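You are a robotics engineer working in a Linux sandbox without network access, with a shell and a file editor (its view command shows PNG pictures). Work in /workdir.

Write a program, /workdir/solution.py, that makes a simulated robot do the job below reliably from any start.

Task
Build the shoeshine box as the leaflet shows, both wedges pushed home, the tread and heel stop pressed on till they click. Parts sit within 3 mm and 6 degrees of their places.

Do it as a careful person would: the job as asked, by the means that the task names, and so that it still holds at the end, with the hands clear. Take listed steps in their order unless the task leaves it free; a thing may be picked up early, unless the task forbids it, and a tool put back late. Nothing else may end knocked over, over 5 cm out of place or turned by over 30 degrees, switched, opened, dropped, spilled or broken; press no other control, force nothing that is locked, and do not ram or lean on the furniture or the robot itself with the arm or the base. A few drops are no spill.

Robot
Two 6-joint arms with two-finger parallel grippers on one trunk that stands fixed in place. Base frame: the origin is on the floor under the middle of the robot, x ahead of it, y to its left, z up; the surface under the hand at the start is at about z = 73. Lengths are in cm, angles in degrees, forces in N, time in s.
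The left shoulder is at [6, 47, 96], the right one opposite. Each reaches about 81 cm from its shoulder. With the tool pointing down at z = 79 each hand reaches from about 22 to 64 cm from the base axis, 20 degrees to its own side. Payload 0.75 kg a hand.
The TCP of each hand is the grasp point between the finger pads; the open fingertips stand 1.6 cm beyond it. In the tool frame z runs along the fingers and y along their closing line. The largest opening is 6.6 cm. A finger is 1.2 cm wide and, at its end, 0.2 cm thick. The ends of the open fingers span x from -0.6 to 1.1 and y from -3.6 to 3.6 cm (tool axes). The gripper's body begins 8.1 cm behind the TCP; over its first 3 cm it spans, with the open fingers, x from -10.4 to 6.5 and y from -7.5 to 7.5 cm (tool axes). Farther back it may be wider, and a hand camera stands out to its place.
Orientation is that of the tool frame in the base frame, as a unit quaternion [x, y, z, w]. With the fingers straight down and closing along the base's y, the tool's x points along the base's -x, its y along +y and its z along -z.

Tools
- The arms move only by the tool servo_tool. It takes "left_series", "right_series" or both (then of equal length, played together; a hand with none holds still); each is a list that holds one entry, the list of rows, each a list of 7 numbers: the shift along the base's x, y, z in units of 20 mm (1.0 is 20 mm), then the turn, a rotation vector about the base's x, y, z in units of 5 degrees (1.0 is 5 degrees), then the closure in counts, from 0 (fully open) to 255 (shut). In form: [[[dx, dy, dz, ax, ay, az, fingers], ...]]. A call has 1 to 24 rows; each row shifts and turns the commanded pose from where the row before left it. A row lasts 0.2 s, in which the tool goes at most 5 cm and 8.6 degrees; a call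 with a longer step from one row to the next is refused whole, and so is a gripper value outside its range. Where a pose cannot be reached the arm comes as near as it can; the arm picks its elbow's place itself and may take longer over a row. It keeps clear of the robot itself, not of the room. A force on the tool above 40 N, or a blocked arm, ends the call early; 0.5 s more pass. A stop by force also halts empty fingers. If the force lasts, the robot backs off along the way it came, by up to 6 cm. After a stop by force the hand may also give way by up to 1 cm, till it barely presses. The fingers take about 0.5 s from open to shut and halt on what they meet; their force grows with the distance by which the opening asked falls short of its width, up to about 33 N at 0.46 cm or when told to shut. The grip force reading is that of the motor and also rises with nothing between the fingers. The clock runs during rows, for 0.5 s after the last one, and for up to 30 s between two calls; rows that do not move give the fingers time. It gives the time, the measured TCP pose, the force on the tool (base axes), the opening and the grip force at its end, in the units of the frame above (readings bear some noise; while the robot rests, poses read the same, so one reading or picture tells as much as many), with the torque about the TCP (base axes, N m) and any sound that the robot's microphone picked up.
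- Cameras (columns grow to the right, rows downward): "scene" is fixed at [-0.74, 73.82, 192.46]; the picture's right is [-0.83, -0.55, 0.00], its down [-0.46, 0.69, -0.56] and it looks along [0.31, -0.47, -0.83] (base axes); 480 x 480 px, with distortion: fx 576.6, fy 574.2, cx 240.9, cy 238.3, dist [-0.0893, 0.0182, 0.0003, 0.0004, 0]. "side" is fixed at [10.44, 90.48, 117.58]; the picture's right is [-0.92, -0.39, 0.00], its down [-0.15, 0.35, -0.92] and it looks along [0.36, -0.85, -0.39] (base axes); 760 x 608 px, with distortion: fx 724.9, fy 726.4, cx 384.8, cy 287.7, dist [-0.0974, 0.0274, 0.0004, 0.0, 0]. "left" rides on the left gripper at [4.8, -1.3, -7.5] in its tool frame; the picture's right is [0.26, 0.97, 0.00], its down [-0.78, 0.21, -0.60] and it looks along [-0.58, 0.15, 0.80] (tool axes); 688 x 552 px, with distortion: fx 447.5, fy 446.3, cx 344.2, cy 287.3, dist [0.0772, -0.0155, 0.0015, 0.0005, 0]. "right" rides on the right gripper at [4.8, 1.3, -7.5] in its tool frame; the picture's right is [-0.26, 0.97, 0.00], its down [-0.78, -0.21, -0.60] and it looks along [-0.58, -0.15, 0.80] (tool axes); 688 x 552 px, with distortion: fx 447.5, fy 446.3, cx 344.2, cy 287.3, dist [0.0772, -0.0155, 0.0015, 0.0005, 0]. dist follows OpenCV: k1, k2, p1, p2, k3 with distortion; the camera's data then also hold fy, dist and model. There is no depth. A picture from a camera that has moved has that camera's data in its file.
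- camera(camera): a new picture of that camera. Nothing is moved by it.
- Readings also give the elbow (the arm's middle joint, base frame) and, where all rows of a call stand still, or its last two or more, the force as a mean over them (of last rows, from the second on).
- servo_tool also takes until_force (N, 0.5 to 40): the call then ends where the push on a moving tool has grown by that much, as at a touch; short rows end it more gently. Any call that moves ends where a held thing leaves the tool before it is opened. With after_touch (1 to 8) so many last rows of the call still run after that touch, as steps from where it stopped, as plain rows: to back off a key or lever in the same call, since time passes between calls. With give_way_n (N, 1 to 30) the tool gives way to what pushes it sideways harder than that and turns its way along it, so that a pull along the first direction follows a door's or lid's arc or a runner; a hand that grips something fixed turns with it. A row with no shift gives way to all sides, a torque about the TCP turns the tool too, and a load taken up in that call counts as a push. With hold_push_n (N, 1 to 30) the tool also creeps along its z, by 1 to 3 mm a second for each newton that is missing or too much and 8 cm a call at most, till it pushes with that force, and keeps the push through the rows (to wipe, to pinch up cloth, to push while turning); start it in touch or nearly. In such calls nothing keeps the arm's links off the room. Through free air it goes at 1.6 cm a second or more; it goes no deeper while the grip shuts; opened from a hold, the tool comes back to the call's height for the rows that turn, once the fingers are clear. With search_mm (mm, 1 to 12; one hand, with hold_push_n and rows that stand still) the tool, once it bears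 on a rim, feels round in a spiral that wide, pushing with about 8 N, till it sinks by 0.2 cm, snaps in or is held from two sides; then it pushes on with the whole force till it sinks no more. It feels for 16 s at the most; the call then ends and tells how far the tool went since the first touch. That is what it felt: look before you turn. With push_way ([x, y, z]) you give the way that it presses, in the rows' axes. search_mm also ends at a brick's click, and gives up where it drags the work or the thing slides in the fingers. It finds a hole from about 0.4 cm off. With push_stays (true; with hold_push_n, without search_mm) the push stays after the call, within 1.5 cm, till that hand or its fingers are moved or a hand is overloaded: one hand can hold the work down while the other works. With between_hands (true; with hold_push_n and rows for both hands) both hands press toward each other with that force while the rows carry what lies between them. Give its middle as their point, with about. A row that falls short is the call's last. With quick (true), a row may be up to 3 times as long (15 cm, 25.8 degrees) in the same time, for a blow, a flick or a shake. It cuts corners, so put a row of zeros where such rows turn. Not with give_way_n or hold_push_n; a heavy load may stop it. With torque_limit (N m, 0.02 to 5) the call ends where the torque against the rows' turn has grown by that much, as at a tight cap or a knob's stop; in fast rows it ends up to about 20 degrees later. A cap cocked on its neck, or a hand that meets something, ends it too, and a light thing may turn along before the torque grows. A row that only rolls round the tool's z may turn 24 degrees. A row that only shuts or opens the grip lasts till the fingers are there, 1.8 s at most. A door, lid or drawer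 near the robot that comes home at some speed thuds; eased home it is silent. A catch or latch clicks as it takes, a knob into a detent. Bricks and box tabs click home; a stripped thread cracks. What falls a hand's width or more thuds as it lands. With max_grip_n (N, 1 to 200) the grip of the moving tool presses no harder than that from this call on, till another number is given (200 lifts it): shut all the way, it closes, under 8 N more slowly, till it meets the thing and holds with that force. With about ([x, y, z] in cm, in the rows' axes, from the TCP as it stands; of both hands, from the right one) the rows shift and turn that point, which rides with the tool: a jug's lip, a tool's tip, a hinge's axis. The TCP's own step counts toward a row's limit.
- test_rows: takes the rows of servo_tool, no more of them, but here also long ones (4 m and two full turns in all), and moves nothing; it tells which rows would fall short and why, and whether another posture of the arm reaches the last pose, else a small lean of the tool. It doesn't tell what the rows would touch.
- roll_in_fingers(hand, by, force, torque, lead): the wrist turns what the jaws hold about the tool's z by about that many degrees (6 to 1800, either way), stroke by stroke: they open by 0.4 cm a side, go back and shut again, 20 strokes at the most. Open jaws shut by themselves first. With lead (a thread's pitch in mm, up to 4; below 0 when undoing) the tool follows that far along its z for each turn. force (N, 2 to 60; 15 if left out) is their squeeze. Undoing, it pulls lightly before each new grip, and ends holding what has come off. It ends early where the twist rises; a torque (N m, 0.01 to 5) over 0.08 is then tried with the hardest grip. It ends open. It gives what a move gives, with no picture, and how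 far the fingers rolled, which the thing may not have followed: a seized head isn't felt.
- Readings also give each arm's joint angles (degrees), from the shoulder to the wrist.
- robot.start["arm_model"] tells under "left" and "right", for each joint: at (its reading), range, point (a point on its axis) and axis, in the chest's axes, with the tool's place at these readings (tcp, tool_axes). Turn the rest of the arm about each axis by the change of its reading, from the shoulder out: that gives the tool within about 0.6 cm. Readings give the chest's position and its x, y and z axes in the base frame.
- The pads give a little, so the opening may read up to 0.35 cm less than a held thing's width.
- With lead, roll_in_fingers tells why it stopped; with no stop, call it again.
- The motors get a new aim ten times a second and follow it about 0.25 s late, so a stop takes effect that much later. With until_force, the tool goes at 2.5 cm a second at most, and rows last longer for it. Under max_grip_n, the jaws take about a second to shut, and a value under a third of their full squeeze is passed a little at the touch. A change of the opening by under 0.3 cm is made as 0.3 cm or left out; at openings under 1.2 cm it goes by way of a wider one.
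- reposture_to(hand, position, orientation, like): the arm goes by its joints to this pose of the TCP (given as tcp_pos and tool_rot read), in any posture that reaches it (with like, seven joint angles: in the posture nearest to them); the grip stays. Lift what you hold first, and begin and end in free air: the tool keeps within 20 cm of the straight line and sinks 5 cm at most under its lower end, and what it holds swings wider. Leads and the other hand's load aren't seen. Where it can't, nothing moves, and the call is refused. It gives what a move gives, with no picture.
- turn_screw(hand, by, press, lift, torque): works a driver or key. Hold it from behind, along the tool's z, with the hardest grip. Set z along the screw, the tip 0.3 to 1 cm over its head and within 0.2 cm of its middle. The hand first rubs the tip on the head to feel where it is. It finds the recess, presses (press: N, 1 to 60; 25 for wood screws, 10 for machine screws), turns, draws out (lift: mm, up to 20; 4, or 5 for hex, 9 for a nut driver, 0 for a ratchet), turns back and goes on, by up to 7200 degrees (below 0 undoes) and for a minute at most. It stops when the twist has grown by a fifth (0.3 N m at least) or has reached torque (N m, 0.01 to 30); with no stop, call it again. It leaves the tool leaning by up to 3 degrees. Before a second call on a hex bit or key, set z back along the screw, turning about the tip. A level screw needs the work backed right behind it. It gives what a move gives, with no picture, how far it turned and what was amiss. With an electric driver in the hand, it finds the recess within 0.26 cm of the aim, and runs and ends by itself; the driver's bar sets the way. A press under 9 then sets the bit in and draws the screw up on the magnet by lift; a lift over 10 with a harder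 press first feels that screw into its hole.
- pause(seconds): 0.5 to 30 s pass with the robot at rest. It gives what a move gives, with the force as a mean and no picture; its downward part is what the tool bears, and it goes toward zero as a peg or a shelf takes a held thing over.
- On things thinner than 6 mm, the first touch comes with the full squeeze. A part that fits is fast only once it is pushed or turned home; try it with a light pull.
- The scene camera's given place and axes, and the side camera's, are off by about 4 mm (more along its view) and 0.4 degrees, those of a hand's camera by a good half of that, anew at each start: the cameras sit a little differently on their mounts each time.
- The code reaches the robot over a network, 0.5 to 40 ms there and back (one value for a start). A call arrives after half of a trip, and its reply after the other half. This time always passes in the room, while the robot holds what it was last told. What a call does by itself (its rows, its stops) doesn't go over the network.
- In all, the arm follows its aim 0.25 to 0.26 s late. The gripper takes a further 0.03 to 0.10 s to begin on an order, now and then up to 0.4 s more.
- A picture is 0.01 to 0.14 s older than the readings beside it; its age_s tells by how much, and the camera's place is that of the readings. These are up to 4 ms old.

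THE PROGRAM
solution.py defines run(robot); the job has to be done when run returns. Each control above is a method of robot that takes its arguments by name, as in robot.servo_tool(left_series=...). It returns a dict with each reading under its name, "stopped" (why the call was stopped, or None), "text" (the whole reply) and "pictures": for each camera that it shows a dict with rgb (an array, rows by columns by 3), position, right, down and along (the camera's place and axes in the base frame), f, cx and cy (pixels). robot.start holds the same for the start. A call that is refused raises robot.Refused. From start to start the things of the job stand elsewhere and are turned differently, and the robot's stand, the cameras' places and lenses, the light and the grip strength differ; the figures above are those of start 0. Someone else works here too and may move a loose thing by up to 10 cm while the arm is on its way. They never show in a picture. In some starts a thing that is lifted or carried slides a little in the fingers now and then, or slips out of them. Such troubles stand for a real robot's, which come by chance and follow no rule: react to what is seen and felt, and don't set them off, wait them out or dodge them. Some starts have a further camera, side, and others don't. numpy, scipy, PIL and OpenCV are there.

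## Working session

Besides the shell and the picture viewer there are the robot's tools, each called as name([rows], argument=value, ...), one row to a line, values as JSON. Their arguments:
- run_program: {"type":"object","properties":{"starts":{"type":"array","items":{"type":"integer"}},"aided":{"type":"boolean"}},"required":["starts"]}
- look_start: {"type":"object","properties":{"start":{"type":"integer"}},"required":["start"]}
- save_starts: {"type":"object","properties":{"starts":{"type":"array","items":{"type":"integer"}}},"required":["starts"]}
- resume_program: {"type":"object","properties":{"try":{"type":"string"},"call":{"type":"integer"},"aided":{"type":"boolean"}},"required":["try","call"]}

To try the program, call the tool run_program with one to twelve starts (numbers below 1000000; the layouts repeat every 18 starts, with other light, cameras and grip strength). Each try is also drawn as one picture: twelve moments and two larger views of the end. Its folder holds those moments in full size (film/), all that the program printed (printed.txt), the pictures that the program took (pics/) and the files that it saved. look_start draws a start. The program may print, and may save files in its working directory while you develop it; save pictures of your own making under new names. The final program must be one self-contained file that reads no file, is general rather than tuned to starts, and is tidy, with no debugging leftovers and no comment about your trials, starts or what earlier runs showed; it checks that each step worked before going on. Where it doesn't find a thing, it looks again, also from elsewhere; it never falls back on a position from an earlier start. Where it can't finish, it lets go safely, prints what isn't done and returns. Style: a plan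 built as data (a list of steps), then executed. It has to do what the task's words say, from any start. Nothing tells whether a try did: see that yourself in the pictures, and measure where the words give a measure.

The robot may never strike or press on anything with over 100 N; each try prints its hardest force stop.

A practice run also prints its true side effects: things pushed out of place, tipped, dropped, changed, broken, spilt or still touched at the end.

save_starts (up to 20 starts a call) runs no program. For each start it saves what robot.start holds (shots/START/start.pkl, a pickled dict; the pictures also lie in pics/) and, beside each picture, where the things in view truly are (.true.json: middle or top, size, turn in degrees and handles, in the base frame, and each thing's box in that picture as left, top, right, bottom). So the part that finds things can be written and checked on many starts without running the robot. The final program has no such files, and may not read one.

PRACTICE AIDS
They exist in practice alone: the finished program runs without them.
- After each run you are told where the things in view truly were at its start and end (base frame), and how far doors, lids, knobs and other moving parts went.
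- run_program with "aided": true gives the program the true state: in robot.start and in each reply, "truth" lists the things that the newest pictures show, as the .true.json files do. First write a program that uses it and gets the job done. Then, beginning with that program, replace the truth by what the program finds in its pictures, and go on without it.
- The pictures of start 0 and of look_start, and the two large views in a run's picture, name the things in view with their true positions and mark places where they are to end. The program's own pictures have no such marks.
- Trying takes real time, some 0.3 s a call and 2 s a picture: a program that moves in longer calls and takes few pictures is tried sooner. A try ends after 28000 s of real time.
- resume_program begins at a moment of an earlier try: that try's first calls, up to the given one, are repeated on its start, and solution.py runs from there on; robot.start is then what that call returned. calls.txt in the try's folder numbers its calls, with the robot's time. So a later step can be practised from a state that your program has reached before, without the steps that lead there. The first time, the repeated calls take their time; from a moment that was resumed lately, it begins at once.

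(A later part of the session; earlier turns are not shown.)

```bash
cd /workdir; cat src/20_vision.py
```

```text
# ---------------------------------------------------------------- pictures

VIEW_SPREAD = np.array([0.03] * 3 + [0.08] * 3)
STAND = Thing(PLATFORM, frame())


class View:
    """One picture of a hand camera, with the joint readings and openings of both arms."""

    def __init__(self, side, picture, readings, calibration):
        self.side, self.readings, self.rgb = side, readings, picture["rgb"]
        self.matrix = np.array([[picture["f"], 0, picture["cx"]], [0, picture["fy"], picture["cy"]], [0, 0, 1]])
        self.dist = np.array(picture["dist"], float)
        axes = Rotation.from_matrix(np.c_[picture["right"], picture["down"], picture["along"]]).as_matrix()
        self.mount = inverse(Linkage(side).forward(readings[side][0])) @ frame(axes, picture["position"])
        self.drift = {}
        self.calibrate(calibration)

    def imagined(self, readings, calibration):
        """The view that this camera would have at other readings."""
        view = copy.copy(self)
        view.readings, view.drift = readings, {}
        view.calibrate(calibration)
        return view

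    def calibrate(self, calibration):
        self.arms = {side: Posture(calibration[side], *reading) for side, reading in self.readings.items()}
        self.pose = self.arms[self.side].tool @ self.mount @ calibration[self.side].lens

    @property
    def eye(self):
        return self.pose[:3, 3]

    def levers(self):
        """How the camera shifts and turns with the faults of both arms."""
        arm = self.arms[self.side]
        return np.hstack([arm.linkage.levers(arm.q, self.pose) * (side == self.side) for side in SIDES])

    def project(self, points):
        """Pixels, and whether they lie in the picture."""
        p = carry(inverse(self.pose), points)
        x, y = (np.clip(p[..., k] / np.maximum(p[..., 2], 0.1), -1.3, 1.3) for k in (0, 1))
        k1, k2, p1, p2, k3 = self.dist
        r = x * x + y * y
        gain = 1 + r * (k1 + r * (k2 + r * k3))
        u = self.matrix[0, 0] * (x * gain + 2 * p1 * x * y + p2 * (r + 2 * x * x)) + self.matrix[0, 2]
        v = self.matrix[1, 1] * (y * gain + p1 * (r + 2 * y * y) + 2 * p2 * x * y) + self.matrix[1, 2]
        rows, columns = self.rgb.shape[:2]
        return np.stack([u, v], -1), (p[..., 2] > 2) & (u > 3) & (u < columns - 4) & (v > 3) & (v < rows - 4)

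    def rays(self, pixels):
        flat = cv2.undistortPoints(np.array(pixels, float)[:, None], self.matrix, self.dist)[:, 0]
        return np.c_[flat, np.ones(len(flat))]

    def shows(self, points, things=()):
        """Which points are in the picture and hidden neither by the robot nor by the things."""
        shown = self.project(points)[1]
        for side, arm in self.arms.items():
            shown[shown] = ~arm.hides(self.eye, points[shown], side == self.side)
        for thing in [STAND, *things]:
            rays, centre = points[shown] - self.eye, thing.middle - self.eye
            near = shown.copy()
            near[shown] = np.linalg.norm(np.cross(unit(rays), centre), axis=1) < thing.kind.reach
            back = inverse(thing.pose)
            for prism in thing.kind.prisms if near.any() else ():
                shown[near] &= ~prism.hides(carry(back, self.eye), carry(back, points[near]))
        return shown

    @cached_property
    def open_pixels(self):
        """A mask of the picture that leaves out the robot."""
        rows, columns = self.rgb.shape[:2]
        grid = np.stack(np.meshgrid(np.arange(4, columns, 8), np.arange(4, rows, 8)), -1)
        points = carry(self.pose, self.rays(grid.reshape(-1, 2)) * 200)
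        hidden = STAND.kind.prisms[0].hides(self.eye, points)
        for side, arm in self.arms.items():
            hidden |= arm.hides(self.eye, points, side == self.side)
        hidden = cv2.dilate(hidden.reshape(grid.shape[:2]).astype(np.uint8), np.ones((3, 3)))
        return cv2.resize(1 - hidden, (columns, rows), interpolation=cv2.INTER_NEAREST)


def sample(image, pixels):
    pixels = np.asarray(pixels, np.float32)
    flat = pixels.reshape(-1, pixels.shape[-2], 2)
    values = cv2.remap(image, flat, None, cv2.INTER_LINEAR, borderMode=cv2.BORDER_REPLICATE)
    return values.reshape(pixels.shape[:-1] + image.shape[2:])


def linkages(faults):
    return {side: Linkage(side, fault) for side, fault in zip(SIDES, np.reshape(faults, (2, -1)))}


def matched_spots(views):
    """Rows of two views' numbers and their rays to a spot that both show."""
    finder, spots = cv2.SIFT_create(1200, contrastThreshold=0.008, edgeThreshold=8), []
    for view in views:
        grey = cv2.GaussianBlur(cv2.cvtColor(view.rgb, cv2.COLOR_RGB2GRAY), (0, 0), 0.8)
        keys, marks = finder.detectAndCompute(grey, view.open_pixels)
        rays = view.rays([np.array(key.pt) - 0.25 for key in keys])
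        ways = rays @ view.pose[:3, :3].T
        ground = view.eye + ways * ((TABLE - view.eye[2]) / np.minimum(ways[:, 2:], -0.05))
        spots.append((rays, np.sqrt(marks / marks.sum(1, keepdims=True)), ground))
    pairs = []
    for i, j in itertools.combinations(range(len(views)), 2):
        (rays_i, marks_i, ground_i), (rays_j, marks_j, ground_j) = spots[i], spots[j]
        if np.linalg.norm(np.median(ground_i, 0) - np.median(ground_j, 0)) > 40:
            continue
        alike = marks_i @ marks_j.T
        own, best = np.arange(len(alike)), alike.argmax(1)
        first, mutual = alike[own, best], alike.argmax(0)[best] == own
        alike[own, best] = 0
        good = mutual & (1 - first < 0.6 * (1 - alike.max(1))) & (np.linalg.norm(ground_i - ground_j[best], axis=1) < 18)
        pairs += [np.r_[i, j, rays_i[k], rays_j[best[k]]] for k in own[good][np.argsort(-first[good])][:60]]
    if len(pairs) < 100:
        raise Trouble("the pictures have too little in common")
    return np.array(pairs)


def meetings(poses, pairs):
    """Where the rays of matched spots meet, by what angle they miss each other, and the sine of their angle."""
    first, second = pairs[:, :2].T.astype(int)
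    a, b = (np.einsum("nij,nj->ni", poses[k, :3, :3], pairs[:, c:c + 3]) for k, c in ((first, 2), (second, 5)))
    base = poses[second, :3, 3] - poses[first, :3, 3]
    across_a, across_b, normal = np.cross(base, b), np.cross(base, a), np.cross(a, b)
    points = poses[first, :3, 3] + a * ((across_a * normal).sum(1) / (normal ** 2).sum(1))[:, None]
    miss = (a * across_a).sum(1) / np.sqrt((across_a ** 2 + across_b ** 2).sum(1))
    return points, miss, np.linalg.norm(np.cross(unit(a), unit(b)), axis=1)


def calibrate_by_texture(views, pairs):
    """The linkages of both arms that make the rays to matched spots meet."""
    left = np.array([view.side == "left" for view in views])[:, None, None]
    q, mounts = np.array([view.readings[view.side][0] for view in views]), np.array([view.mount for view in views])

    def misses(faults, scale):
        poses = np.where(left, *(linkage.forward(q) @ mounts @ linkage.lens for linkage in linkages(faults).values()))
        miss = views[0].matrix[0, 0] * meetings(poses, pairs)[1]
        return np.r_[0.5 * np.sign(miss) * np.sqrt(np.log1p((miss / scale) ** 2)), faults]

    faults = np.zeros(2 * len(FAULTS))
    for scale in (12, 3, 1):
        faults = least_squares(misses, faults, args=(scale,), max_nfev=8).x
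    return linkages(faults)


# ---------------------------------------------------------------- fitting shapes to edges

PEAKS = 4


def spread(pose=frame(), shift=(0.1, 0.1, 0.1), tilt=(0.5, 0.5, 0.5)):
    """A matrix that maps six unit errors to a twist, with the given sizes along the axes of a pose."""
    return np.kron(np.eye(2), pose[:3, :3]) * np.r_[shift, tilt]


def lying(shift, yaw, lift=0.05, tilt=0.2):
    return spread(frame(), (shift, shift, lift), (tilt, tilt, yaw))


@dataclass(eq=False)
class Group:
    """Things that are fitted as one rigid body. The fit fills in how well the pictures bear them out."""
    things: list
    spread: np.ndarray
    pivot: np.ndarray = None
    support: float = 0.0
    seen: float = 0.0


def outline(view, thing, things, most):
    """Points of the thing's edges that the view shows, their directions, and their weights."""
    if thing in view.drift:
        then = Thing(thing.kind, view.drift[thing] @ thing.pose)
        thing, things = then, [then if other is thing else other for other in things]
    rows = thing.kind.edges
    eye = carry(inverse(thing.pose), view.eye)
    sight = unit(eye - rows[:, :3])
    facing = np.stack([(rows[:, k:k + 3] * sight).sum(1) for k in (6, 9)])
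    rim = (facing[0] > 0) != (facing[1] > 0)
    kept = rim | ((rows[:, 14] > 0) & (facing.min(0) > 0.1))
    rows, sight, rim = rows[kept], sight[kept], rim[kept]
    outward, across = unit(rows[:, 6:9] + rows[:, 9:12]), np.cross(rows[:, 3:6], sight)
    across_unit = unit(across) * np.sign((across * outward).sum(1, keepdims=True))
    points = carry(thing.pose, rows[:, :3] + across_unit * rows[:, 13:14])
    pixels = rows[:, 12] * np.linalg.norm(across, axis=1) * view.matrix[0, 0] / np.linalg.norm(points - view.eye, axis=1)
    probes = points + 0.04 * outward @ thing.pose[:3, :3].T
    shown = np.flatnonzero(view.shows(probes, things) & (probes[:, 2] > TABLE - 0.1))
    stride = len(shown) // most + 1
    shown = shown[::stride]
    weight = np.minimum(pixels[shown] * stride / 4, 1) * np.where(rim[shown], 1, 0.5)
    return points[shown], rows[shown, 3:6] @ thing.pose[:3, :3].T, weight


def edge_peaks(image, pixels, normals, width):
    """Offsets along each normal of the strongest edges that run across it, and their strengths from 0 to 1."""
    steps = np.arange(-width - 1, width + 1.1, 0.5)
    tangents = normals[:, ::-1] * (1, -1)
    line = pixels[:, None] + steps[:, None] * normals[:, None]
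    left, middle, right = (sample(image, line + k * tangents[:, None]) for k in (-1.2, 0, 1.2))
    profile = (left + middle + right) / 3
    across = ((profile[:, 2:] - profile[:, :-2]) ** 2).sum(-1)
    along = ((left - right)[:, 1:-1] ** 2).sum(-1) / 2.4 ** 2
    slope = np.sqrt(across)
    before, here, after = slope[:, :-2], slope[:, 1:-1], slope[:, 2:]
    clean = np.maximum(across - 5 * along - 3, 0)[:, 1:-1] ** 0.5
    strength = np.where((here > before) & (here >= after), clean / (clean + 5), 0)
    offset = steps[2:-2] + 0.25 * (after - before) / np.maximum(2 * here - before - after, 1e-6)
    order = np.argsort(-strength, 1)[:, :PEAKS]
    strength = np.take_along_axis(strength, order, 1)
    return np.where(strength > 0, np.take_along_axis(offset, order, 1), 99), strength


class Evidence:
    """For edge points of the groups in all views: where edges lie near them, and how the unknowns move them."""

    def __init__(self, views, groups, things, view_spreads, width, most):
        columns = 6 * (len(groups) + len(views))
        parts = []
        for v, view in enumerate(views):
            found = [(g, *outline(view, thing, things, most)) for g, group in enumerate(groups) for thing in group.things]
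            owner = np.concatenate([np.full(len(f[1]), f[0]) for f in found])
            points, ways, weight = (np.concatenate([f[k] for f in found]) for k in (1, 2, 3))
            if len(points) == 0:
                continue
            pixels = view.project(points)[0]
            flow = np.stack([view.project(points + 0.01 * axis)[0] - pixels for axis in (X, Y, Z)], -1) * 100
            normals = unit(np.einsum("nij,nj->ni", flow, ways))[:, ::-1] * (1, -1)
            pull = np.einsum("ni,nij->nj", normals, flow)
            pivots = np.array([group.pivot for group in groups])[owner]
            of_group, of_view = (np.c_[pull, np.radians(np.cross(points - p, pull))] for p in (pivots, view.eye))
            of_group = np.einsum("ni,nij->nj", of_group, np.array([group.spread for group in groups])[owner])
            image = cv2.GaussianBlur(view.rgb.astype(np.float32), (0, 0), 0.6)
            parts.append((owner, np.full(len(owner), len(groups) + v), of_group, -of_view @ view_spreads[v], weight,
                          *edge_peaks(image, pixels, normals, width)))
        if not parts:
            parts = [(np.zeros(0, int),) * 2 + (np.zeros((0, 6)),) * 2 + (np.zeros(0),) + (np.zeros((0, PEAKS)),) * 2]
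        self.group, self.view, self.of_group, self.of_view, self.weight, self.offset, self.strength = (
            np.concatenate(column) for column in zip(*parts))
        self.columns = columns

    def moved(self, x):
        return (self.of_group * x[self.group]).sum(1) + (self.of_view * x[self.view]).sum(1)

    def match(self, moved, blur, rows=slice(None)):
        """For each point, the miss to the edge that suits it best, and how well that one suits."""
        miss = self.offset[rows] - moved[..., None]
        suits = self.strength[rows] / (1 + (miss / blur) ** 2) ** 2
        best = suits.argmax(-1)[..., None]
        return np.take_along_axis(miss, best, -1)[..., 0], np.take_along_axis(suits, best, -1)[..., 0]

    def search(self, x, block, blur, random):
        """Tries many values for the six unknowns of one group or view, polishes the best and keeps the winner."""
        rows = np.flatnonzero((self.group == block) | (self.view == block))
        rows = rows[::len(rows) // 400 + 1]
        if len(rows) < 8:
            return
        lever = np.where(self.group[rows, None] == block, self.of_group[rows], self.of_view[rows]).astype(np.float32)
        rest, weight = self.moved(x)[rows] - lever @ x[block], self.weight[rows]
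        loose = np.linalg.norm(lever, axis=0) > 0.7 * np.sqrt(len(rows))
        if not loose.any():
            return

        def scores(tries, width):
            return self.match(rest + tries @ lever.T, width, rows)[1] @ weight - 0.01 * weight.sum() * (tries ** 2).sum(1)

        tries = np.vstack([x[block], np.where(loose, random.normal(0, 1.1, (60 * loose.sum() ** 2, 6)), x[block])])
        tries = np.vstack([tries[:1], tries[np.argsort(-scores(tries, 2 * blur))[:12]]])
        for width in blur * np.array([2, 2, 1.5, 1.5, 1, 1]):
            miss, suits = self.match(rest + tries @ lever.T, width, rows)
            weighted = (suits * weight / width ** 2)[..., None] * lever
            normal = np.swapaxes(weighted, 1, 2) @ lever + np.eye(6)
            tries = tries + np.linalg.solve(normal, (np.einsum("tni,tn->ti", weighted, miss) - tries)[..., None])[..., 0]
        x[block] = tries[scores(tries, blur).argmax()]

    def normal_equations(self, x, blur):
        miss, suits = self.match(self.moved(x), blur)
        weight = suits * self.weight / blur ** 2 / 2
        normal, right = np.zeros((self.columns, self.columns)), np.zeros(self.columns)
        pair = self.group * self.columns + self.view
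        for key in np.unique(pair):
            rows = pair == key
            index = np.r_[6 * (key // self.columns) + np.arange(6), 6 * (key % self.columns) + np.arange(6)]
            lever = np.c_[self.of_group[rows], self.of_view[rows]]
            normal[np.ix_(index, index)] += (lever.T * weight[rows]) @ lever
            right[index] += (lever.T * weight[rows]) @ miss[rows]
        return normal, right


def fit(views, groups, things, width=12, view_spread=1.0, calibration=None, most=200):
    """Moves the groups, and a little the cameras, till the things' edges lie on edges in the pictures.

    With a calibration, that one is refined as well.
    """
    random, count = np.random.default_rng(0), len(groups)
    view_spreads = [np.diag(VIEW_SPREAD * s) for s in np.broadcast_to(view_spread, len(views))]
    for group in groups:
        if group.pivot is None:
            group.pivot = np.mean([thing.middle for thing in group.things], 0)
    prior = np.eye(6 * (count + len(views)))
    if calibration:
        levers = np.vstack([np.zeros((6 * count, 2 * len(FAULTS)))]
                           + [np.linalg.solve(scale, view.levers() / 2) for view, scale in zip(views, view_spreads)])
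        prior = np.linalg.inv(prior + levers @ levers.T)
    total = np.zeros((count + len(views), 6))
    for reach, blurs in ((width, (2.5, 2, 1.5, 1.2, 1)), (4, (1.2, 1, 0.8, 0.8, 0.8))):
        evidence = Evidence(views, groups, things, view_spreads, reach, most)
        x = np.zeros_like(total)
        for block in [*range(len(x)), *range(count)] if reach > 4 else ():
            evidence.search(x, block, 1.2, random)
        for blur in blurs:
            normal, right = evidence.normal_equations(x, blur)
            x += np.linalg.solve(normal + prior, right - prior @ (total + x).ravel()).reshape(-1, 6)
        total += x
        for group, step in zip(groups, x):
            twist = group.spread @ step
            motion = nudged(frame(place=group.pivot), twist) @ frame(place=-group.pivot)
            group.pivot = group.pivot + twist[:3]
            for thing in group.things:
                thing.pose = motion @ thing.pose
        for view, scale, step in zip(views, view_spreads, x[count:]):
            view.pose = nudged(view.pose, scale @ step)
    miss, suits = evidence.match(evidence.moved(x), 1.5)
    for g, group in enumerate(groups):
        weight = evidence.weight * (evidence.group == g)
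        group.seen = weight.sum()
        group.support = weight @ np.minimum(suits * 1.5, 1) / max(group.seen, 1)
    if calibration:
        faults = np.concatenate([linkage.fault for linkage in calibration.values()])
        calibration.update(linkages(faults + levers.T @ prior @ total.ravel() / 2))
```

```bash
cd /workdir; cat src/25_finding.py; cat dev/hooks.py dev/main.py dev/logw.py dev/b.sh dev/build.py
```

```text
# ---------------------------------------------------------------- finding things anywhere on the table

CELL, MAP_CORNER, MAP_SIZE = 0.3, np.array([14.0, -70.0, TABLE - 0.15]), (230, 430, 90)
HUES = {"red": (-12, 17, 0.25, 9), "brown": (15, 43, 0.09, 0.55), "tan": (42, 67, 0.22, 0.85), "brass": (66, 95, 0.3, 9)}
SHADES = {"black": (-2.2, -0.55), "bare": (-0.55, 9)}


def cells_of(points):
    return np.round((points[..., :2] - MAP_CORNER[:2]) / CELL).astype(np.int32)


def band(value, low, high, soft):
    return np.clip(np.minimum(value - low, high - value) / soft + 0.5, 0, 1)


def whites(views):
    """The colour that the grey table has in each camera."""
    grid = np.array(list(itertools.product(range(26, 58, 2), range(-38, 50, 2), [TABLE])))
    seen = {side: np.vstack([sample(view.rgb, view.project(grid)[0])[view.shows(grid)] + 1.0
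                             for view in views if view.side == side]) for side in SIDES}
    return {side: np.median(rgb / rgb[:, 1:2], 0) for side, rgb in seen.items()}


def coloured(view, colour, white):
    """How surely each pixel has a colour; for grey, the logarithm of its brightness."""
    rgb = np.log(cv2.GaussianBlur(view.rgb.astype(np.float32), (0, 0), 1) / white.astype(np.float32) + 5)
    warm, yellow = rgb[..., 0] - rgb[..., 1], rgb[..., 1] - rgb[..., 2]
    hue, saturation, light = np.degrees(np.arctan2(yellow, warm)), np.hypot(warm, yellow), rgb[..., 1]
    if colour == "grey":
        return light
    if colour in SHADES:
        return band(saturation, -1, 0.15, 0.05) * band(light - np.percentile(light[::4, ::4], 70), *SHADES[colour], 0.15)
    low, high, pale, deep = HUES[colour]
    sure = band(hue, low, high, 6) * band(saturation, pale, deep, pale / 2.5)
    return cv2.morphologyEx(sure, cv2.MORPH_CLOSE, np.ones((17, 17))) if colour == "brass" else sure


class Atlas:
    """What many views say of one colour, laid over each other at each height above the table."""

    def __init__(self, views, colour, white, known=()):
        self.views, self.layers, self.levels = views, [], {}
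        for view in views:
            rows, columns = view.rgb.shape[:2]
            downward = -view.pose[2, :3] @ np.linalg.inv(view.matrix)
            steep = downward[0] * np.arange(columns) + downward[1] * np.arange(rows)[:, None] + downward[2]
            weight = view.open_pixels * np.clip(steep - 0.2, 0, 0.5).astype(np.float32)
            for thing in known:
                if thing.kind.colour == colour and view.project(thing.skin)[1].any():
                    shade = cv2.convexHull(view.project(thing.skin)[0].astype(np.int32))
                    cv2.fillConvexPoly(weight, shade, 0)
                    cv2.polylines(weight, [shade], True, 0, 9)
            layer = np.dstack([coloured(view, colour, white[view.side]), weight]).astype(np.float32)
            self.layers.append(cv2.undistort(layer, view.matrix, view.dist))

    def from_above(self, height):
        """Each view's value and weight as they fall on a level plane."""
        plane = np.array([(CELL, 0, MAP_CORNER[0]), (0, CELL, MAP_CORNER[1]), (0, 0, height), (0, 0, 1)])
        for view, layer in zip(self.views, self.layers):
            warped = cv2.warpPerspective(layer, view.matrix @ inverse(view.pose)[:3] @ plane, MAP_SIZE[:2],
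                                         flags=cv2.INTER_LINEAR | cv2.WARP_INVERSE_MAP)
            yield warped[..., 0], warped[..., 1]

    def level(self, k):
        if k not in self.levels:
            total, weights = np.zeros((2, MAP_SIZE[1], MAP_SIZE[0]), np.float32)
            for value, weight in self.from_above(MAP_CORNER[2] + k * CELL):
                total, weights = total + value * weight, weights + weight
            self.levels[k] = total / (weights + 0.25)
        return self.levels[k]

    def at(self, points):
        cells = np.round((points - MAP_CORNER) / CELL).astype(int).clip(0, np.subtract(MAP_SIZE, 1))
        used = np.bincount(cells[..., 2].ravel()) > 0
        stack = np.stack([self.level(k) for k in np.flatnonzero(used)])
        return stack[(np.cumsum(used) - 1)[cells[..., 2]], cells[..., 1], cells[..., 0]]


def distinct(poses, scores, half, count):
    """The best of the poses in which a box with these half sizes lies in clearly different ways."""
    axes = poses[:, :3, :3]
    marks = np.c_[poses[:, :3, 3], ((axes * half) @ np.swapaxes(axes, 1, 2)).reshape(-1, 9)]
    scores, kept = scores.copy(), []
    while len(kept) < count and np.isfinite(scores.max()):
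        kept.append(scores.argmax())
        scores[np.abs(marks - marks[kept[-1]]).max(1) < 1.5] = -np.inf
    return kept


def hunt_by_colour(atlas, things, free):
    """Motions that bring the things, as one body, onto their colour, each with its score.

    The body turns about the vertical; a free one may also rise and tilt.
    """
    random = np.random.default_rng(0)
    skin = np.vstack([thing.skin for thing in things])
    low, high = skin.min(0), skin.max(0)
    points = random.uniform(low - (1.3, 1.3, 0), high + (1.3, 1.3, 0), (6000, 3))
    depth = np.min([thing.distance(points) for thing in things], 0)
    middle = (low + high) / 2 * (1, 1, 0) + np.median(points[depth < 0, 2]) * Z
    inside, around = (points[m][:50] - middle for m in (depth < -0.15, (depth > 0.7) & (depth < 1.3)))
    size = np.linalg.norm(inside, axis=1).max()

    def scores(poses):
        return atlas.at(carry(poses, inside)).mean(-1) - 0.8 * atlas.at(carry(poses, around)).mean(-1)

    tries = []
    for height in middle[2] + np.array([0, 1.4] if free else [0]):
        level = atlas.level(round((height - MAP_CORNER[2]) / CELL))
        cells = np.argwhere(level > 0.6 * min(level.max(), 0.6))[:, ::-1]
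        if len(cells):
            turns = turn(Z, random.uniform(0, 360, 8000))
            places = MAP_CORNER[:2] + CELL * random.choice(cells, 8000) - (turns @ random.choice(inside, 8000)[..., None])[:, :2, 0]
            tries.append(frame(turns, np.c_[places, np.full(8000, height)]))
    if not tries:
        return []
    poses = np.vstack(tries)
    poses = poses[distinct(poses, scores(poses), (high - low) / 2, 16)]
    for step in np.geomspace(0.8, 0.1, 10):
        twists = random.normal(0, step, (len(poses), 60, 6)) * (1, 1, 0.5 * free, 0.7 * free / size, 0.7 * free / size, 1 / size)
        twists[:, 0] = 0
        turns = Rotation.from_rotvec(twists[..., 3:].reshape(-1, 3)).as_matrix().reshape(len(poses), -1, 3, 3)
        near = frame(turns @ poses[:, None, :3, :3], poses[:, None, :3, 3] + twists[..., :3])
        sunk = np.maximum(TABLE - carry(near, inside)[..., 2].min(-1), 0)
        poses = near[np.arange(len(poses)), (scores(near) - sunk - 0.1 * (1 - near[..., 2, 2])).argmax(1)]
    found = scores(poses)
    return [(poses[k] @ frame(place=-middle), found[k]) for k in distinct(poses, found, (high - low) / 2, 6)]


def hunt_by_outline(atlas, thing, known):
    """Motions that bring the top outline of a flat grey thing onto edges that all views agree on."""
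    prism = thing.kind.prisms[0]
    total, weights = np.zeros(MAP_SIZE[1::-1] + (2,), np.float32), 0.25
    for value, weight in atlas.from_above(TABLE + prism.high):
        dx, dy = (cv2.Sobel(value, cv2.CV_32F, *order) / 8 for order in ((1, 0), (0, 1)))
        weight = cv2.erode(weight, np.ones((3, 3)))
        total += np.dstack([dx * dx - dy * dy, 2 * dx * dy]) * (weight / (dx * dx + dy * dy + 0.03 ** 2))[..., None]
        weights = weights + weight
    total = cv2.GaussianBlur(total / weights[..., None], (0, 0), 0.8)
    for other in known:
        shade = cv2.convexHull(cells_of(other.skin))
        cv2.polylines(cv2.fillConvexPoly(total, shade, (0, 0)), [shade], True, (0, 0), 3)
    rows = prism.edges()
    rows = rows[(rows[:, 2] == prism.high) & (np.abs(rows[:, 5]) < 0.5)]
    half, poses, scores = int(thing.kind.reach / CELL) + 2, [], []
    padded = cv2.copyMakeBorder(total, half, half, half, half, cv2.BORDER_CONSTANT)
    for yaw in np.arange(0, 360, 3):
        cells = np.round(carry(at(yaw=yaw), rows[:, :3])[:, :2] / CELL).astype(int) + half
        double = 2 * (np.arctan2(rows[:, 7], rows[:, 6]) + np.radians(yaw))
        pattern = np.zeros((2 * half + 1, 2 * half + 1, 2), np.float32)
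        np.add.at(pattern, (cells[:, 1], cells[:, 0]), np.c_[np.cos(double), np.sin(double)] * rows[:, 12:13])
        match = cv2.matchTemplate(padded, pattern, cv2.TM_CCORR) / rows[:, 12].sum()
        _, best, _, cell = cv2.minMaxLoc(match)
        poses.append(at(*(MAP_CORNER[:2] + CELL * np.array(cell)), TABLE, yaw))
        scores.append(best)
    poses, scores = np.array(poses), np.array(scores)
    return [(poses[k] @ inverse(thing.pose), 2 * scores[k]) for k in distinct(poses, scores, thing.kind.half, 4)]


def nearest_views(views, things, others, count=8):
    """The views that show the things largest."""
    points = np.vstack([thing.skin[::len(thing.kind.skin) // 12 + 1] for thing in things])
    sizes = np.array([view.shows(points, others).mean() / np.linalg.norm(view.eye - points.mean(0)) for view in views])
    return [views[k] for k in np.argsort(-sizes)[:count] if sizes[k] > 0]


def footing(thing, others):
    """How far a thing floats over the table and the other things; below zero, how far it sinks into them."""
    skin = thing.skin
    return min([skin[:, 2].min() - TABLE] + [other.distance(skin).min() for other in others])


def tried(views, things, known, lift, tilt, free):
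    """Fits a guess to the edges in the views, and says how believable it is then."""
    shaped = [thing for thing in things if thing.kind.colour]
    views, before = [copy.copy(view) for view in nearest_views(views, shaped, known)], shaped[0].pose
    if len(views) < 2:
        return 0.0
    swing = min(25 / shaped[0].kind.reach, 8)
    for scale in (1, 0.4):
        group = Group(shaped, lying(0.3, swing, lift, tilt * swing) * scale)
        fit(views, [group], known + things, 12, view_spread=0.7, most=70)
    for thing in things[len(shaped):]:
        thing.pose = shaped[0].pose @ inverse(before) @ thing.pose
    shown = np.mean([len(nearest_views(views, [thing], known)) > 1 for thing in shaped])
    return group.support * shown - (0.5 * max(abs(footing(things[0], known)) - 0.15, 0) if free else 0)


def guesses(body, motion, middle, known, free):
    """Poses worth a try for a body that was roughly found, each with how free it is to rise and to tilt."""
    level = at(*carry(motion, middle)[:2], yaw=heading(motion)) @ at(*-middle[:2])
    for flip in (frame(), at(*middle[:2], yaw=180) @ at(*-middle[:2])):
        yield level @ flip, 0.15, 0.05
        if free:
            lift = next(z for z in np.arange(0, 30, 0.1) if footing(
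                Thing(body[0].kind, at(z=z) @ level @ flip @ body[0].pose), known) > -0.05)
            if lift > 0.4:
                yield at(z=lift) @ level @ flip, 0.15, 0.05
            yield motion @ flip, 0.25, 1.0


def find(views, white, bodies, known, free=False, hint=None):
    """Finds one of the bodies (lists of things, the likeliest first) and returns it where it is, or None.

    A hint is the body where it was last seen.
    """
    kind, best, most = bodies[0][0].kind, None, 0.45
    if hint:
        things = [copy.copy(thing) for thing in hint]
        belief = tried(views, things, known, 0.1, 0.3 if free else 0.05, free)
        note("   hint", kind.name, belief, things[0].middle - hint[0].middle)
        if belief > (0.8 if kind.reach < 4 else 0.62):
            return things
        if belief > most:
            best, most = things, belief
    atlas, options = Atlas(views, kind.colour, white, known if kind.colour != "grey" else ()), []
    middles = [np.mean([thing.middle for thing in body if thing.kind.colour == kind.colour], 0) for body in bodies]
    for rank, body in enumerate(bodies):
        alike = [thing for thing in body if thing.kind.colour == kind.colour]
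        found = hunt_by_outline(atlas, body[0], known) if kind.colour == "grey" else hunt_by_colour(atlas, alike, free)
        options += [(score, carry(motion, middles[rank]), rank, motion) for motion, score in found if score > 0.15]
    options.sort(key=lambda option: -option[0])
    for tries in range(6):
        if not options or (tries and most > 0.64):
            break
        top, place = options[0][:2]
        here = {option[2]: option[3] for option in options[::-1]
                if np.linalg.norm((option[1] - place)[:2]) < 1.5 and option[0] > 0.7 * top}
        options = [option for option in options if np.linalg.norm((option[1] - place)[:2]) >= 1.5]
        for rank in sorted(here):
            for motion, lift, tilt in guesses(bodies[rank], here[rank], middles[rank], known, free) if most < 0.85 else ():
                things = [Thing(thing.kind, motion @ thing.pose, thing.seat) for thing in bodies[rank]]
                belief = tried(views, things, known, lift, tilt, free) - 0.03 * (rank > 0) - 0.03 * tilt
                if belief > most:
                    best, most = things, belief
    note("   found", kind.name, most, best and best[0].middle, best and best[0].pose[2, :3])
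    return best


def lying_ways(kind):
    return [[Thing(kind, kind.resting(rest))] for rest in kind.rests]


def table_plan(things, usable=None):
    """A function that tells how far points lie, seen from above, from the things and from what is not usable."""
    free = np.ones(MAP_SIZE[1::-1], np.uint8) if usable is None else usable.copy()
    for thing in things:
        cv2.fillConvexPoly(free, cv2.convexHull(cells_of(thing.skin)), 0)
    gaps = (cv2.distanceTransform(free, cv2.DIST_L2, 5) - cv2.distanceTransform(1 - free, cv2.DIST_L2, 5)) * CELL

    def gap(points):
        cells = cells_of(points).clip(0, np.subtract(MAP_SIZE[:2], 1))
        return gaps[cells[..., 1], cells[..., 0]]

    return gap


class Surroundings:
    """Which part of the table top is there for the work, and the room taken by whatever else stands about."""

    CORNER, SIZE = np.array([0, -90, TABLE]), (110, 180, 50)

    def __init__(self, views, pairs, things, white):
        kit = np.vstack([thing.skin for thing in things])
        bare, nearest = Atlas(views, "bare", white).level(0), cells_of(kit)[:, 0].min()
        right, left = cells_of(np.array([(0, -25), (0, 30)]))[:, 1]
        edge = np.flatnonzero(np.r_[0, np.percentile(bare[right:left, :nearest], 65, axis=0)] < 0.5)[-1]
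        end = np.flatnonzero(np.r_[0, np.percentile(bare[:right, edge + 8:edge + 80], 65, axis=1)] < 0.5)[-1]
        self.edge = MAP_CORNER[0] + edge * CELL
        rim = cv2.convexHull(cells_of(np.vstack([kit, kit * Y + self.edge * X])))
        self.top = cv2.fillConvexPoly(np.zeros(MAP_SIZE[1::-1], np.uint8), rim, 1)
        inside = table_plan([], self.top)
        self.top = cv2.dilate(self.top, np.ones((9, 9)))
        self.top[:end + 1] = self.top[:, :edge] = 0

        points, miss, sine = meetings(np.array([view.pose for view in views]), pairs)
        points = points[(np.abs(miss) < 0.003) & (sine > 0.12) & (points[:, 2] > TABLE + 1) & (points[:, 0] > 22)]
        points = points[cKDTree(points).query_ball_point(points, 0.5, return_length=True) > 2]
        points = points[(np.min([thing.distance(points) for thing in things], 0) > 1.5) & (inside(points) < 5)]
        grid = np.stack(np.meshgrid(*map(np.arange, self.SIZE[:2]), indexing="ij"), -1)
        height = np.minimum(0.9 * (-inside(grid + self.CORNER[:2]) - 7), 12)
        height[:19] = -1
        cells = np.round(points - self.CORNER).astype(int)
        cells = cells[((cells >= 0) & (cells < self.SIZE)).all(1)]
        np.maximum.at(height, (cells[:, 0], cells[:, 1]), cells[:, 2])
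        self.field = (distance_transform_edt(np.arange(self.SIZE[2]) > height[..., None]) - 1.5).astype(np.float32)

    def distance(self, points):
        cells = np.round(points - self.CORNER).astype(int).clip(0, np.subtract(self.SIZE, 1))
        return self.field[cells[..., 0], cells[..., 1], cells[..., 2]]
import types, io, os, traceback
NAMES={'box floor':FLOOR,'red side board':SIDE,'divider':DIVIDER,'end board':END,'bridge board':BRIDGE,'red wedge':WEDGE,'pillar':PILLAR,'footrest':FOOTREST,'brass heel stop':HEEL,'rubber tread':TREAD,'board stand':RACK,'fittings board':TRAY}
def true_things(truth):
    out=[]
    for t in truth:
        k=NAMES.get(t['name'])
        if k is None: continue
        R=turn(Z,t['yaw']+180*(k is WEDGE))@(turn(Z,90)@turn(X,t['tilt']) if k is HEEL else np.eye(3)); p=np.array(t['centre'])-R@k.middle
        if k in(RACK,TRAY): p=np.r_[t['centre'][:2],73]
        out.append(Thing(k,frame(R,p))); out[-1].truth=t
    return out
KINDS={k.name:k for k in list(globals().values()) if isinstance(k,Kind)}
CLASSES={k:v for k,v in list(globals().items()) if isinstance(v,type) and v.__module__==__name__}
SEATID={id(q):'S%d%s'%(i,k.name) for k,qs in SEATS.items() for i,q in enumerate(qs)}
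class P(pickle.Pickler):
    def persistent_id(s,o):
        if isinstance(o,Kind): return 'K'+o.name
        if isinstance(o,Log): return 'R'
        if isinstance(o,np.ndarray) and id(o) in SEATID: return SEATID[id(o)]
        if isinstance(o,type) and CLASSES.get(o.__name__) is o: return 'C'+o.__name__
    def reducer_override(s,o):
        if CLASSES.get(type(o).__name__) is type(o) and not isinstance(o,(Kind,Log)): return (object.__new__,(type(o),),{k:(v if k!='rgb' else np.zeros(v.shape[:2]+(0,),np.uint8)) for k,v in o.__dict__.items() if k not in('reply','open_pixels')})
        return NotImplemented
class U(pickle.Unpickler):
    def persistent_load(s,i): return SEATS[KINDS[i[2:]]][int(i[1])] if i[0]=='S' else KINDS[i[1:]] if i[0]=='K' else CLASSES[i[1:]] if i[0]=='C' else s.robot
LOG=[None]
def note(*w):
    r=LOG[0]; print('%4d'%(r.n if r else 0),*[round(float(a),2) if isinstance(a,(float,np.floating)) else a for a in w])
def checkpoint(shop,label):
    n=LOG[0].n; note('==== checkpoint',label,'clock',shop.rig.reply['clock'],'cpu %.0f'%time.process_time())
    with open(f'ck{n}.pkl','wb') as f: P(f).dump((shop,label))
def restore(path,robot=None):
    u=U(open(path,'rb')); u.robot=robot; return u.load()
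def begin(robot,resume=None):
    sys.stdout=open('out.txt','w',buffering=1); LOG[0]=r=Log(robot)
    if not resume: return Workshop(r),None
    run,n=resume; shop,label=restore(f'/workdir/runs/{run}/ck{n}.pkl',r); r.n=n; shop.rig.call('pause',seconds=0.5)
    return shop,label
_Workshop=Workshop
def run(robot):
    shop,label=begin(robot,globals().get('RESUME'))
    try:
        execute(shop); checkpoint(shop,'end')
        for arm in shop.arms: shop.park(arm)
        print('NOT DONE',[s.name for s in PLAN if not s.done(shop)])
    except Exception: traceback.print_exc(file=sys.stdout)
import pickle, sys, time
cv2.setNumThreads(1); np.set_printoptions(precision=2,suppress=True,linewidth=200)
class Log:
    def __init__(s,robot):
        s.robot=robot; s.start=robot.start; s.Refused=robot.Refused; s.f=open('log.pkl','wb'); s.n=0; s.truth={}
        s.put('start',{},robot.start)
    def put(s,name,kw,r):
        r=dict(r)
        for t in r.get('truth',[]): s.truth.setdefault((t['name'],tuple(np.round(np.array(t['centre'])/1.0))),t)
        if name=='camera': r.pop('text',None)
        r['pictures']={c:{k:(v if k!='rgb' else cv2.imencode('.jpg',v[...,::-1],[cv2.IMWRITE_JPEG_QUALITY,97,cv2.IMWRITE_JPEG_SAMPLING_FACTOR,cv2.IMWRITE_JPEG_SAMPLING_FACTOR_444])[1]) for k,v in p.items()} for c,p in r['pictures'].items()}
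        pickle.dump((name,kw,r),s.f); s.f.flush()
    def __getattr__(s,name):
        def call(**kw):
            r=getattr(s.robot,name)(**kw); s.n+=1; s.put(name,kw,r); return r
        return call
# usage: b.sh "python statements for /tmp/opt.py"
cd /workdir; echo -e "$1" > /tmp/opt.py; python dev/build.py dev/logw.py dev/hooks.py dev/main.py /tmp/opt.py
import glob, sys
src=''.join(open(f).read() for f in sorted(glob.glob('/workdir/src/*.py')))
for extra in sys.argv[1:]: src+='\n\n'+open(extra).read()
open('/workdir/solution.py','w').write(src); compile(src,'solution.py','exec')
```

```bash
cd /workdir; cat dev/lab.py; tail -8 runs/013_start9/calls.txt | cut -c1-400; tail -5 runs/013_start7/calls.txt | cut -c1-400
```

```text
import os; os.environ['OMP_NUM_THREADS']=os.environ['OPENBLAS_NUM_THREADS']='1'
import glob, pickle, time, sys
_src=''.join(open(f).read() for f in sorted(glob.glob('/workdir/src/*.py')))
open('/tmp/_all.py','w').write(_src); exec(compile(_src,'/tmp/_all.py','exec'))
np.set_printoptions(precision=2,suppress=True,linewidth=170); cv2.setNumThreads(1)
def readlog(path):
    out=[]
    with open(path,'rb') as f:
        while True:
            try: out.append(pickle.load(f))
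            except (EOFError,pickle.UnpicklingError): return out
def srun(s): return f"{'007' if s<9 else '008'}_start{s}"
def readq(r,h):
    q=Linkage(h).solve(frame(Rotation.from_quat(r[h+'_tool_rot']).as_matrix(),r[h+'_tcp_pos']))
    return np.array(r[h+'_joint angles'])[[0,1,3,4,5,6]] if np.isnan(q).any() else q
ZERO={h:Linkage(h) for h in SIDES}
def load(run,cal=ZERO):
    L=readlog(f'/workdir/runs/{run}/log.pkl'); V=[]; last=L[0][2]; truth={}
    for n,kw,r in L:
        if 'left_tcp_pos' in r: last=r
        for t in r.get('truth',[]): truth.setdefault((t['name'],tuple(np.round(np.array(t['centre'])/1.0))),t)
        for c,p in r['pictures'].items():
            if c in SIDES and n!='start':
                p=dict(p,rgb=cv2.imdecode(p['rgb'],1)[...,::-1].copy()); V.append(View(c,p,{h:(readq(last,h),last[h+'_opening']) for h in SIDES},cal))
    return V,list(truth.values())
NAMES={'box floor':FLOOR,'red side board':SIDE,'divider':DIVIDER,'end board':END,'bridge board':BRIDGE,'red wedge':WEDGE,'pillar':PILLAR,'footrest':FOOTREST,'brass heel stop':HEEL,'rubber tread':TREAD,'board stand':RACK,'fittings board':TRAY}
def true_things(truth):
    out=[]
    for t in truth:
        k=NAMES.get(t['name'])
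        if k is None: continue
        R=turn(Z,t['yaw'])@(turn(X,t['tilt']) if k is HEEL else np.eye(3)); p=np.array(t['centre'])-R@k.middle
        if k in(RACK,TRAY): p=np.r_[t['centre'][:2],73]
        th=Thing(k,frame(R,p)); th.truth=t; out.append(th)
    return out
def overlay(v,things,scale=1,others=None,gamma=1):
    im=cv2.resize((255*(v.rgb[...,::-1]/255)**gamma).astype(np.uint8),None,fx=scale,fy=scale,interpolation=cv2.INTER_CUBIC)
    for t in things:
        P=outline(v,t,others or things,2000)[0]
        for u in v.project(P)[0]: cv2.circle(im,tuple(int(round(a)) for a in (u+.5)*scale-.5),0 if scale<2 else 1,(0,255,0) if t.kind.colour!='grey' else (255,0,255),-1)
    return im
def sheet(ims,cols,scale=1,path='/tmp/a.png'):
    H=max(i.shape[0] for i in ims); W=max(i.shape[1] for i in ims)
    ims=[cv2.copyMakeBorder(i,0,H-i.shape[0],0,W-i.shape[1],0) for i in ims]
    if scale!=1: ims=[cv2.resize(i,None,fx=scale,fy=scale,interpolation=cv2.INTER_AREA if scale<1 else cv2.INTER_CUBIC) for i in ims]
    while len(ims)%cols: ims.append(ims[0]*0)
    cv2.imwrite(path,np.vstack([np.hstack(ims[k:k+cols]) for k in range(0,len(ims),cols)]))
exec(open('/workdir/dev/logw.py').read()); exec(open('/workdir/dev/hooks.py').read())
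def runviews(run,cal,first=0):
    """call number -> View"""
    L=readlog(f'/workdir/runs/{run}/log.pkl'); V={}; last=L[0][2]
    for i,(n,kw,r) in enumerate(L):
        if 'left_tcp_pos' in r: last=r
        for c,p in r['pictures'].items():
            if c in SIDES and n!='start':
                p=dict(p,rgb=cv2.imdecode(p['rgb'],1)[...,::-1].copy()); V[i+first]=View(c,p,{h:(readq(last,h),last[h+'_opening']) for h in SIDES},cal)
    return V
def fingers(v,im,scale=1):
    for h,a in v.arms.items():
        for s in (1,-1):
            P=carry(a.tool,(finger_points(np.linspace(1.6,-3.9,12))+Y*a.opening/2)*(1,s,1)); u,ok=v.project(P)
            for p in u[ok]: cv2.circle(im,tuple(int(round(b)) for b in (p+.5)*scale-.5),1,(0,255,255),-1)
    return im
def crop(v,im,point,r,scale=1):
    u=((v.project(np.array([point]))[0][0]+.5)*scale).astype(int); r=int(r*scale); im=cv2.copyMakeBorder(im,2*r+900,2*r+900,2*r+900,2*r+900,0); u+=2*r+900
    return im[u[1]-r:u[1]+r,u[0]-r:u[0]+r]
def survey_of(s,which=1):
    c0,c1,pairs,poses=pickle.load(open(f'/tmp/cal{s}.pkl','rb')); cal=linkages((c0,c1)[which]); V,truth=load(srun(s),cal); T=true_things(truth)
    for t,(k,p) in zip(T,poses): t.pose=p
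    return V,T,cal,pairs
73 186.3 s servo_tool
74 191.9 s servo_tool
75 193.8 s servo_tool
76 199.3 s servo_tool
77 200.0 s servo_tool
78 205.4 s servo_tool
79 206.1 s servo_tool
80 206.9 s reposture_to
109 287.9 s servo_tool
110 288.0 s camera
111 297.3 s servo_tool
112 299.6 s servo_tool
113 301.2 s servo_tool
```

```bash
cd /workdir; cat > /tmp/t.py <<'E'
exec(open('dev/lab.py').read())
for run,ns in (('013_start9',(73,74,75,76)),('013_start7',(109,111,112,113))):
    L=readlog(f'runs/{run}/log.pkl')
    for n in ns:
        name,kw,r=L[n]
        print(run,n,name,{k:len(v[0]) for k,v in kw.items() if 'series' in k}); print(r['text'][:1500].split('truth')[0]); 
        print([k for k in r if 'reach' in k],[r[k] for k in r if 'reach' in k])
E
python /tmp/t.py | cut -c1-260 | grep -v "torque\|chest\|finger_force\|opening\|elbow"
```

```text
013_start9 73 servo_tool {'right_series': 2}
clock: 186.3
left_tcp_pos: [22.6, 4.15, 82.57]
left_tool_rot: [-0.102, 0.988, 0.119, 0.003]
left_wrist_force: [-1.1, 4.6, -0.6]
left_mean force: [-1.66, 5.01, -0.72]
left_joint angles: [70.3, 39.5, 0.0, 77.1, -3.5, 76.8, 83.3]
right_tcp_pos: [30.12, -49.18, 108.41]
right_tool_rot: [0.045, 0.998, -0.001, 0.044]
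right_wrist_force: [-2.8, 0.4, -3.1]
right_mean force: [-2.67, -0.12, -3.02]
right_joint angles: [-5.2, -25.3, 0.0, 110.2, 0.1, 90.0, -0.2]
right joints allow a turn about the tool's z of: [170.0, -170.0]
[] []
013_start9 74 servo_tool {'right_series': 24}
clock: 191.9
left_tcp_pos: [22.61, 4.13, 82.6]
left_tool_rot: [-0.102, 0.988, 0.119, 0.003]
left_wrist_force: [-0.7, 3.6, -0.8]
left_joint angles: [70.3, 39.5, 0.0, 77.0, -3.6, 76.8, 83.3]
right_tcp_pos: [33.89, -21.76, 86.26]
right_tool_rot: [0.795, -0.577, -0.183, 0.041]
right_wrist_force: [-8.0, -5.7, 1.7]
right_joint angles: [32.8, 21.3, 0.0, 103.1, 19.1, 69.1, -84.3]
right joints allow a turn about the tool's z of: [260.0, -90.0]
[] []
013_start9 75 servo_tool {'right_series': 18}
clock: 193.8
left_tcp_pos: [22.62, 4.12, 82.61]
left_tool_rot: [-0.102, 0.988, 0.119, 0.003]
left_wrist_force: [-1.7, 2.6, -0.1]
left_joint angles: [70.3, 39.5, 0.0, 77.0, -3.6, 76.8, 83.3]
right_tcp_pos: [28.2, -9.81, 83.33]
right_tool_rot: [0.945, -0.289, -0.148, -0.025]
right_wrist_force: [-4.5, -5.6, 1.9]
right_joint angles: [51.5, 28.4, 0.0, 96.4, 19.5, 60.2, -105.0]
right hand out of reach, approached as far as the arm can: row 7 (row 7: the arm would meet the other arm; short by 2.4 cm and 6.0 degrees)
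right joints allow a turn about the tool's z of: [0.0, -70.0]
['right hand out of reach, approached as far as the arm can'] ['row 7 (row 7: the arm would meet the other arm; short by 2.4 cm and 6.0 degrees)']
013_start9 76 servo_tool {'left_series': 24}
clock: 199.3
left_tcp_pos: [30.24, 49.11, 108.34]
left_tool_rot: [-0.047, 0.998, 0.001, 0.044]
left_wrist_force: [7.0, 0.2, 3.3]
left_joint angles: [-5.0, -25.0, 0.0, 110.2, 0.0, 89.9, 0.3]
right_tcp_pos: [28.26, -9.75, 83.31]
right_tool_rot: [0.945, -0.29, -0.147, -0.027]
right_wrist_force: [-2.7, -4.4, 2.2]
right_joint angles: [51.5, 28.5, 0.0, 96.4, 19.5, 60.1, -105.0]
left joints allow a turn about the tool's z of: [170.0, -170.0]
[] []
013_start7 109 servo_tool {'left_series': 20}
clock: 287.9
left_tcp_pos: [35.29, 5.15, 83.26]
left_tool_rot: [0.092, 0.983, -0.159, 0.002]
left_wrist_force: [-3.3, 3.8, -1.9]
left_joint angles: [50.0, 32.2, 0.0, 89.9, 17.9, 46.0, 28.1]
right_tcp_pos: [30.27, -49.15, 108.52]
right_tool_rot: [0.045, 0.998, -0.002, 0.043]
right_wrist_force: [0.8, -0.2, 0.7]
right_joint angles: [-5.1, -24.8, 0.0, 109.7, 0.0, 90.3, -0.1]
left joints allow a turn about the tool's z of: [200.0, -140.0]
[] []
013_start7 111 servo_tool {'right_series': 24}
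clock: 297.3
left_tcp_pos: [35.35, 5.11, 83.37]
left_tool_rot: [0.092, 0.983, -0.16, 0.003]
left_wrist_force: [-0.8, 1.4, 0.1]
left_joint angles: [50.0, 32.2, 0.0, 89.8, 17.9, 46.1, 28.1]
right_tcp_pos: [44.59, -13.75, 90.29]
right_tool_rot: [0.944, -0.194, 0.264, 0.049]
right_wrist_force: [-6.4, -7.9, 1.4]
right_joint angles: [52.0, 28.8, 0.0, 84.9, -34.4, 61.7, -89.4]
right joints allow a turn about the tool's z of: [260.0, -80.0]
[] []
013_start7 112 servo_tool {'right_series': 15}
clock: 299.6
left_tcp_pos: [34.32, 5.24, 82.63]
left_tool_rot: [0.118, 0.982, -0.148, -0.005]
left_wrist_force: [-7.8, 7.8, -5.5]
left_joint angles: [50.9, 32.6, 0.0, 90.4, 17.4, 46.8, 26.3]
right_tcp_pos: [43.3, -6.61, 85.01]
right_tool_rot: [0.95, 0.053, 0.297, 0.083]
right_wrist_force: [3.7, -16.3, 8.2]
right_joint angles: [58.9, 39.4, 0.0, 78.8, -41.6, 56.7, -105.6]
right hand out of reach, approached as far as the arm can: row 9 (row 9: the arm would meet the other arm; short by 0.8 cm and 2.0 degrees)
right joints allow a turn about the tool's z of: [110.0, -60.0]
['right hand out of reach, approached as far as the arm can'] ['row 9 (row 9: the arm would meet the other arm; short by 0.8 cm and 2.0 degrees)']
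013_start7 113 servo_tool {'left_series': 24}
clock: 301.2
left_tcp_pos: [34.29, 9.4, 84.91]
left_tool_rot: [0.159, 0.98, -0.117, -0.021]
left_wrist_force: [-7.9, 3.8, 1.8]
left_joint angles: [48.0, 27.2, 0.0, 94.2, 15.0, 53.0, 20.9]
right_tcp_pos: [41.87, -4.96, 84.51]
right_tool_rot: [0.95, 0.061, 0.297, 0.071]
right_wrist_force: [-0.4, -3.1, -2.6]
right_joint angles: [61.0, 40.2, 0.0, 78.4, -41.5, 56.1, -104.2]
left joints allow a turn about the tool's z of: [190.0, -150.0]
stops so far: 1, the hardest at 40 N
stopped in row 5 (left hand): the force on the tool passed its limit at 40 N (the readings are from after the stop); the commanded pose is now the measured one
[] []
```

```bash
cd /workdir; cat > /tmp/t.py <<'E'
exec(open('dev/lab.py').read())
for run,ck,n in (('013_start9',75,75),('013_start7',112,112)):
    shop,_=restore(f'runs/{run}/ck{ck}.pkl'); L=readlog(f'runs/{run}/log.pkl'); r=L[n][2]
    a,b=shop.arms
    qa,qb=readq(r,'left'),readq(r,'right')
    print('true',ball_gap(bulk(a,qa),bulk(b,qb)), a.linkage.offsets,b.linkage.offsets)
    A,B=bulk(a,qa),bulk(b,qb); g=np.linalg.norm(A[:,None,:3]-B[:,:3],axis=-1)-A[:,None,3]-B[:,3]; i,j=np.unravel_index(g.argmin(),g.shape); print(i,j,len(HAND_BALLS),A[i],B[j])
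    shop.rig.calibration.update(ZERO)
    print('nominal',ball_gap(bulk(a,qa),bulk(b,qb)))
    A,B=bulk(a,qa),bulk(b,qb); g=np.linalg.norm(A[:,None,:3]-B[:,:3],axis=-1)-A[:,None,3]-B[:,3]; i,j=np.unravel_index(g.argmin(),g.shape); print(i,j,A[i],B[j])
E
python /tmp/t.py
```

```text
true 0.7019116337919131 [ 0.11  0.19 -0.49 -0.65  0.99  1.57] [ 0.38  0.23  0.5  -0.92 -1.09 -0.78]
30 34 35 [23.16  0.53 97.7   3.4 ] [23.23 -6.37 96.5   2.9 ]
nominal 0.41337580104198945
30 34 [23.2   0.53 97.68  3.4 ] [23.6  -6.12 96.85  2.9 ]
true -0.05473667189431897 [ 0.37  0.48 -0.03 -3.86  1.31  0.36] [ 0.41  0.2  -0.04  1.02 -2.64  0.81]
8 0 35 [34.76  1.63 92.    1.2 ] [35.94  1.31 90.    1.2 ]
nominal 0.23621412042418144
35 0 [34.52  6.54 86.93  5.5 ] [36.38  0.46 89.69  1.2 ]
```

```bash
cd /workdir; python - <<'E'
p='src/50_workshop.py'; s=open(p).read()
old=s[s.index("    def go(self, arm, goal"):s.index("    def park(self, arm)")]
new='''    def go(self, arm, goal, dwell=0, elbow_room=1.5):
        """Goes to joint angles if there is a free way, and says whether there was one."""
        other = self.rig.other(arm)
        free = np.isfinite(goal).all() and ball_gap(bulk(arm, goal), bulk(other, other.q)) > elbow_room
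        path = route(self.scene, arm, goal, other) if free else None
        if path is not None:
            self.rig.follow(arm, path, dwell)
            if arm.adrift:
                self.rig.anchor(arm)
        return path is not None

    def travel(self, arm, tool, elbow_room=7.0):
        """Brings the tool to a pose, after sending the other arm away if that is near or in the way."""
        goal = arm.solve(tool)
        if not (self.go(arm, goal, 1, elbow_room) or (self.go(self.rig.other(arm), PARK) and self.go(arm, goal, 1))):
            raise Trouble(f"the {arm.side} arm finds no way")

'''
s=s.replace(old,new); open(p,'w').write(s)
p='src/65_pressing.py'; s=open(p).read()
s=s.replace("shop.travel(push.arm, backed(shifted(push.touch, -1.2 * push.way)))","shop.travel(push.arm, backed(shifted(push.touch, -1.2 * push.way)), 7.0 if len(spots) == 1 else 0.5)")
s=s.replace("""    for push in best[1]:
        note(" poke\"""","""    for arm in shop.arms:
        shop.park(arm)
    for push in best[1]:
        note(" poke\"""")
open(p,'w').write(s)
E
bash dev/b.sh "RESUME=('013_start9',56)\nPATIENCE=0"
```

```text
(no output)
```

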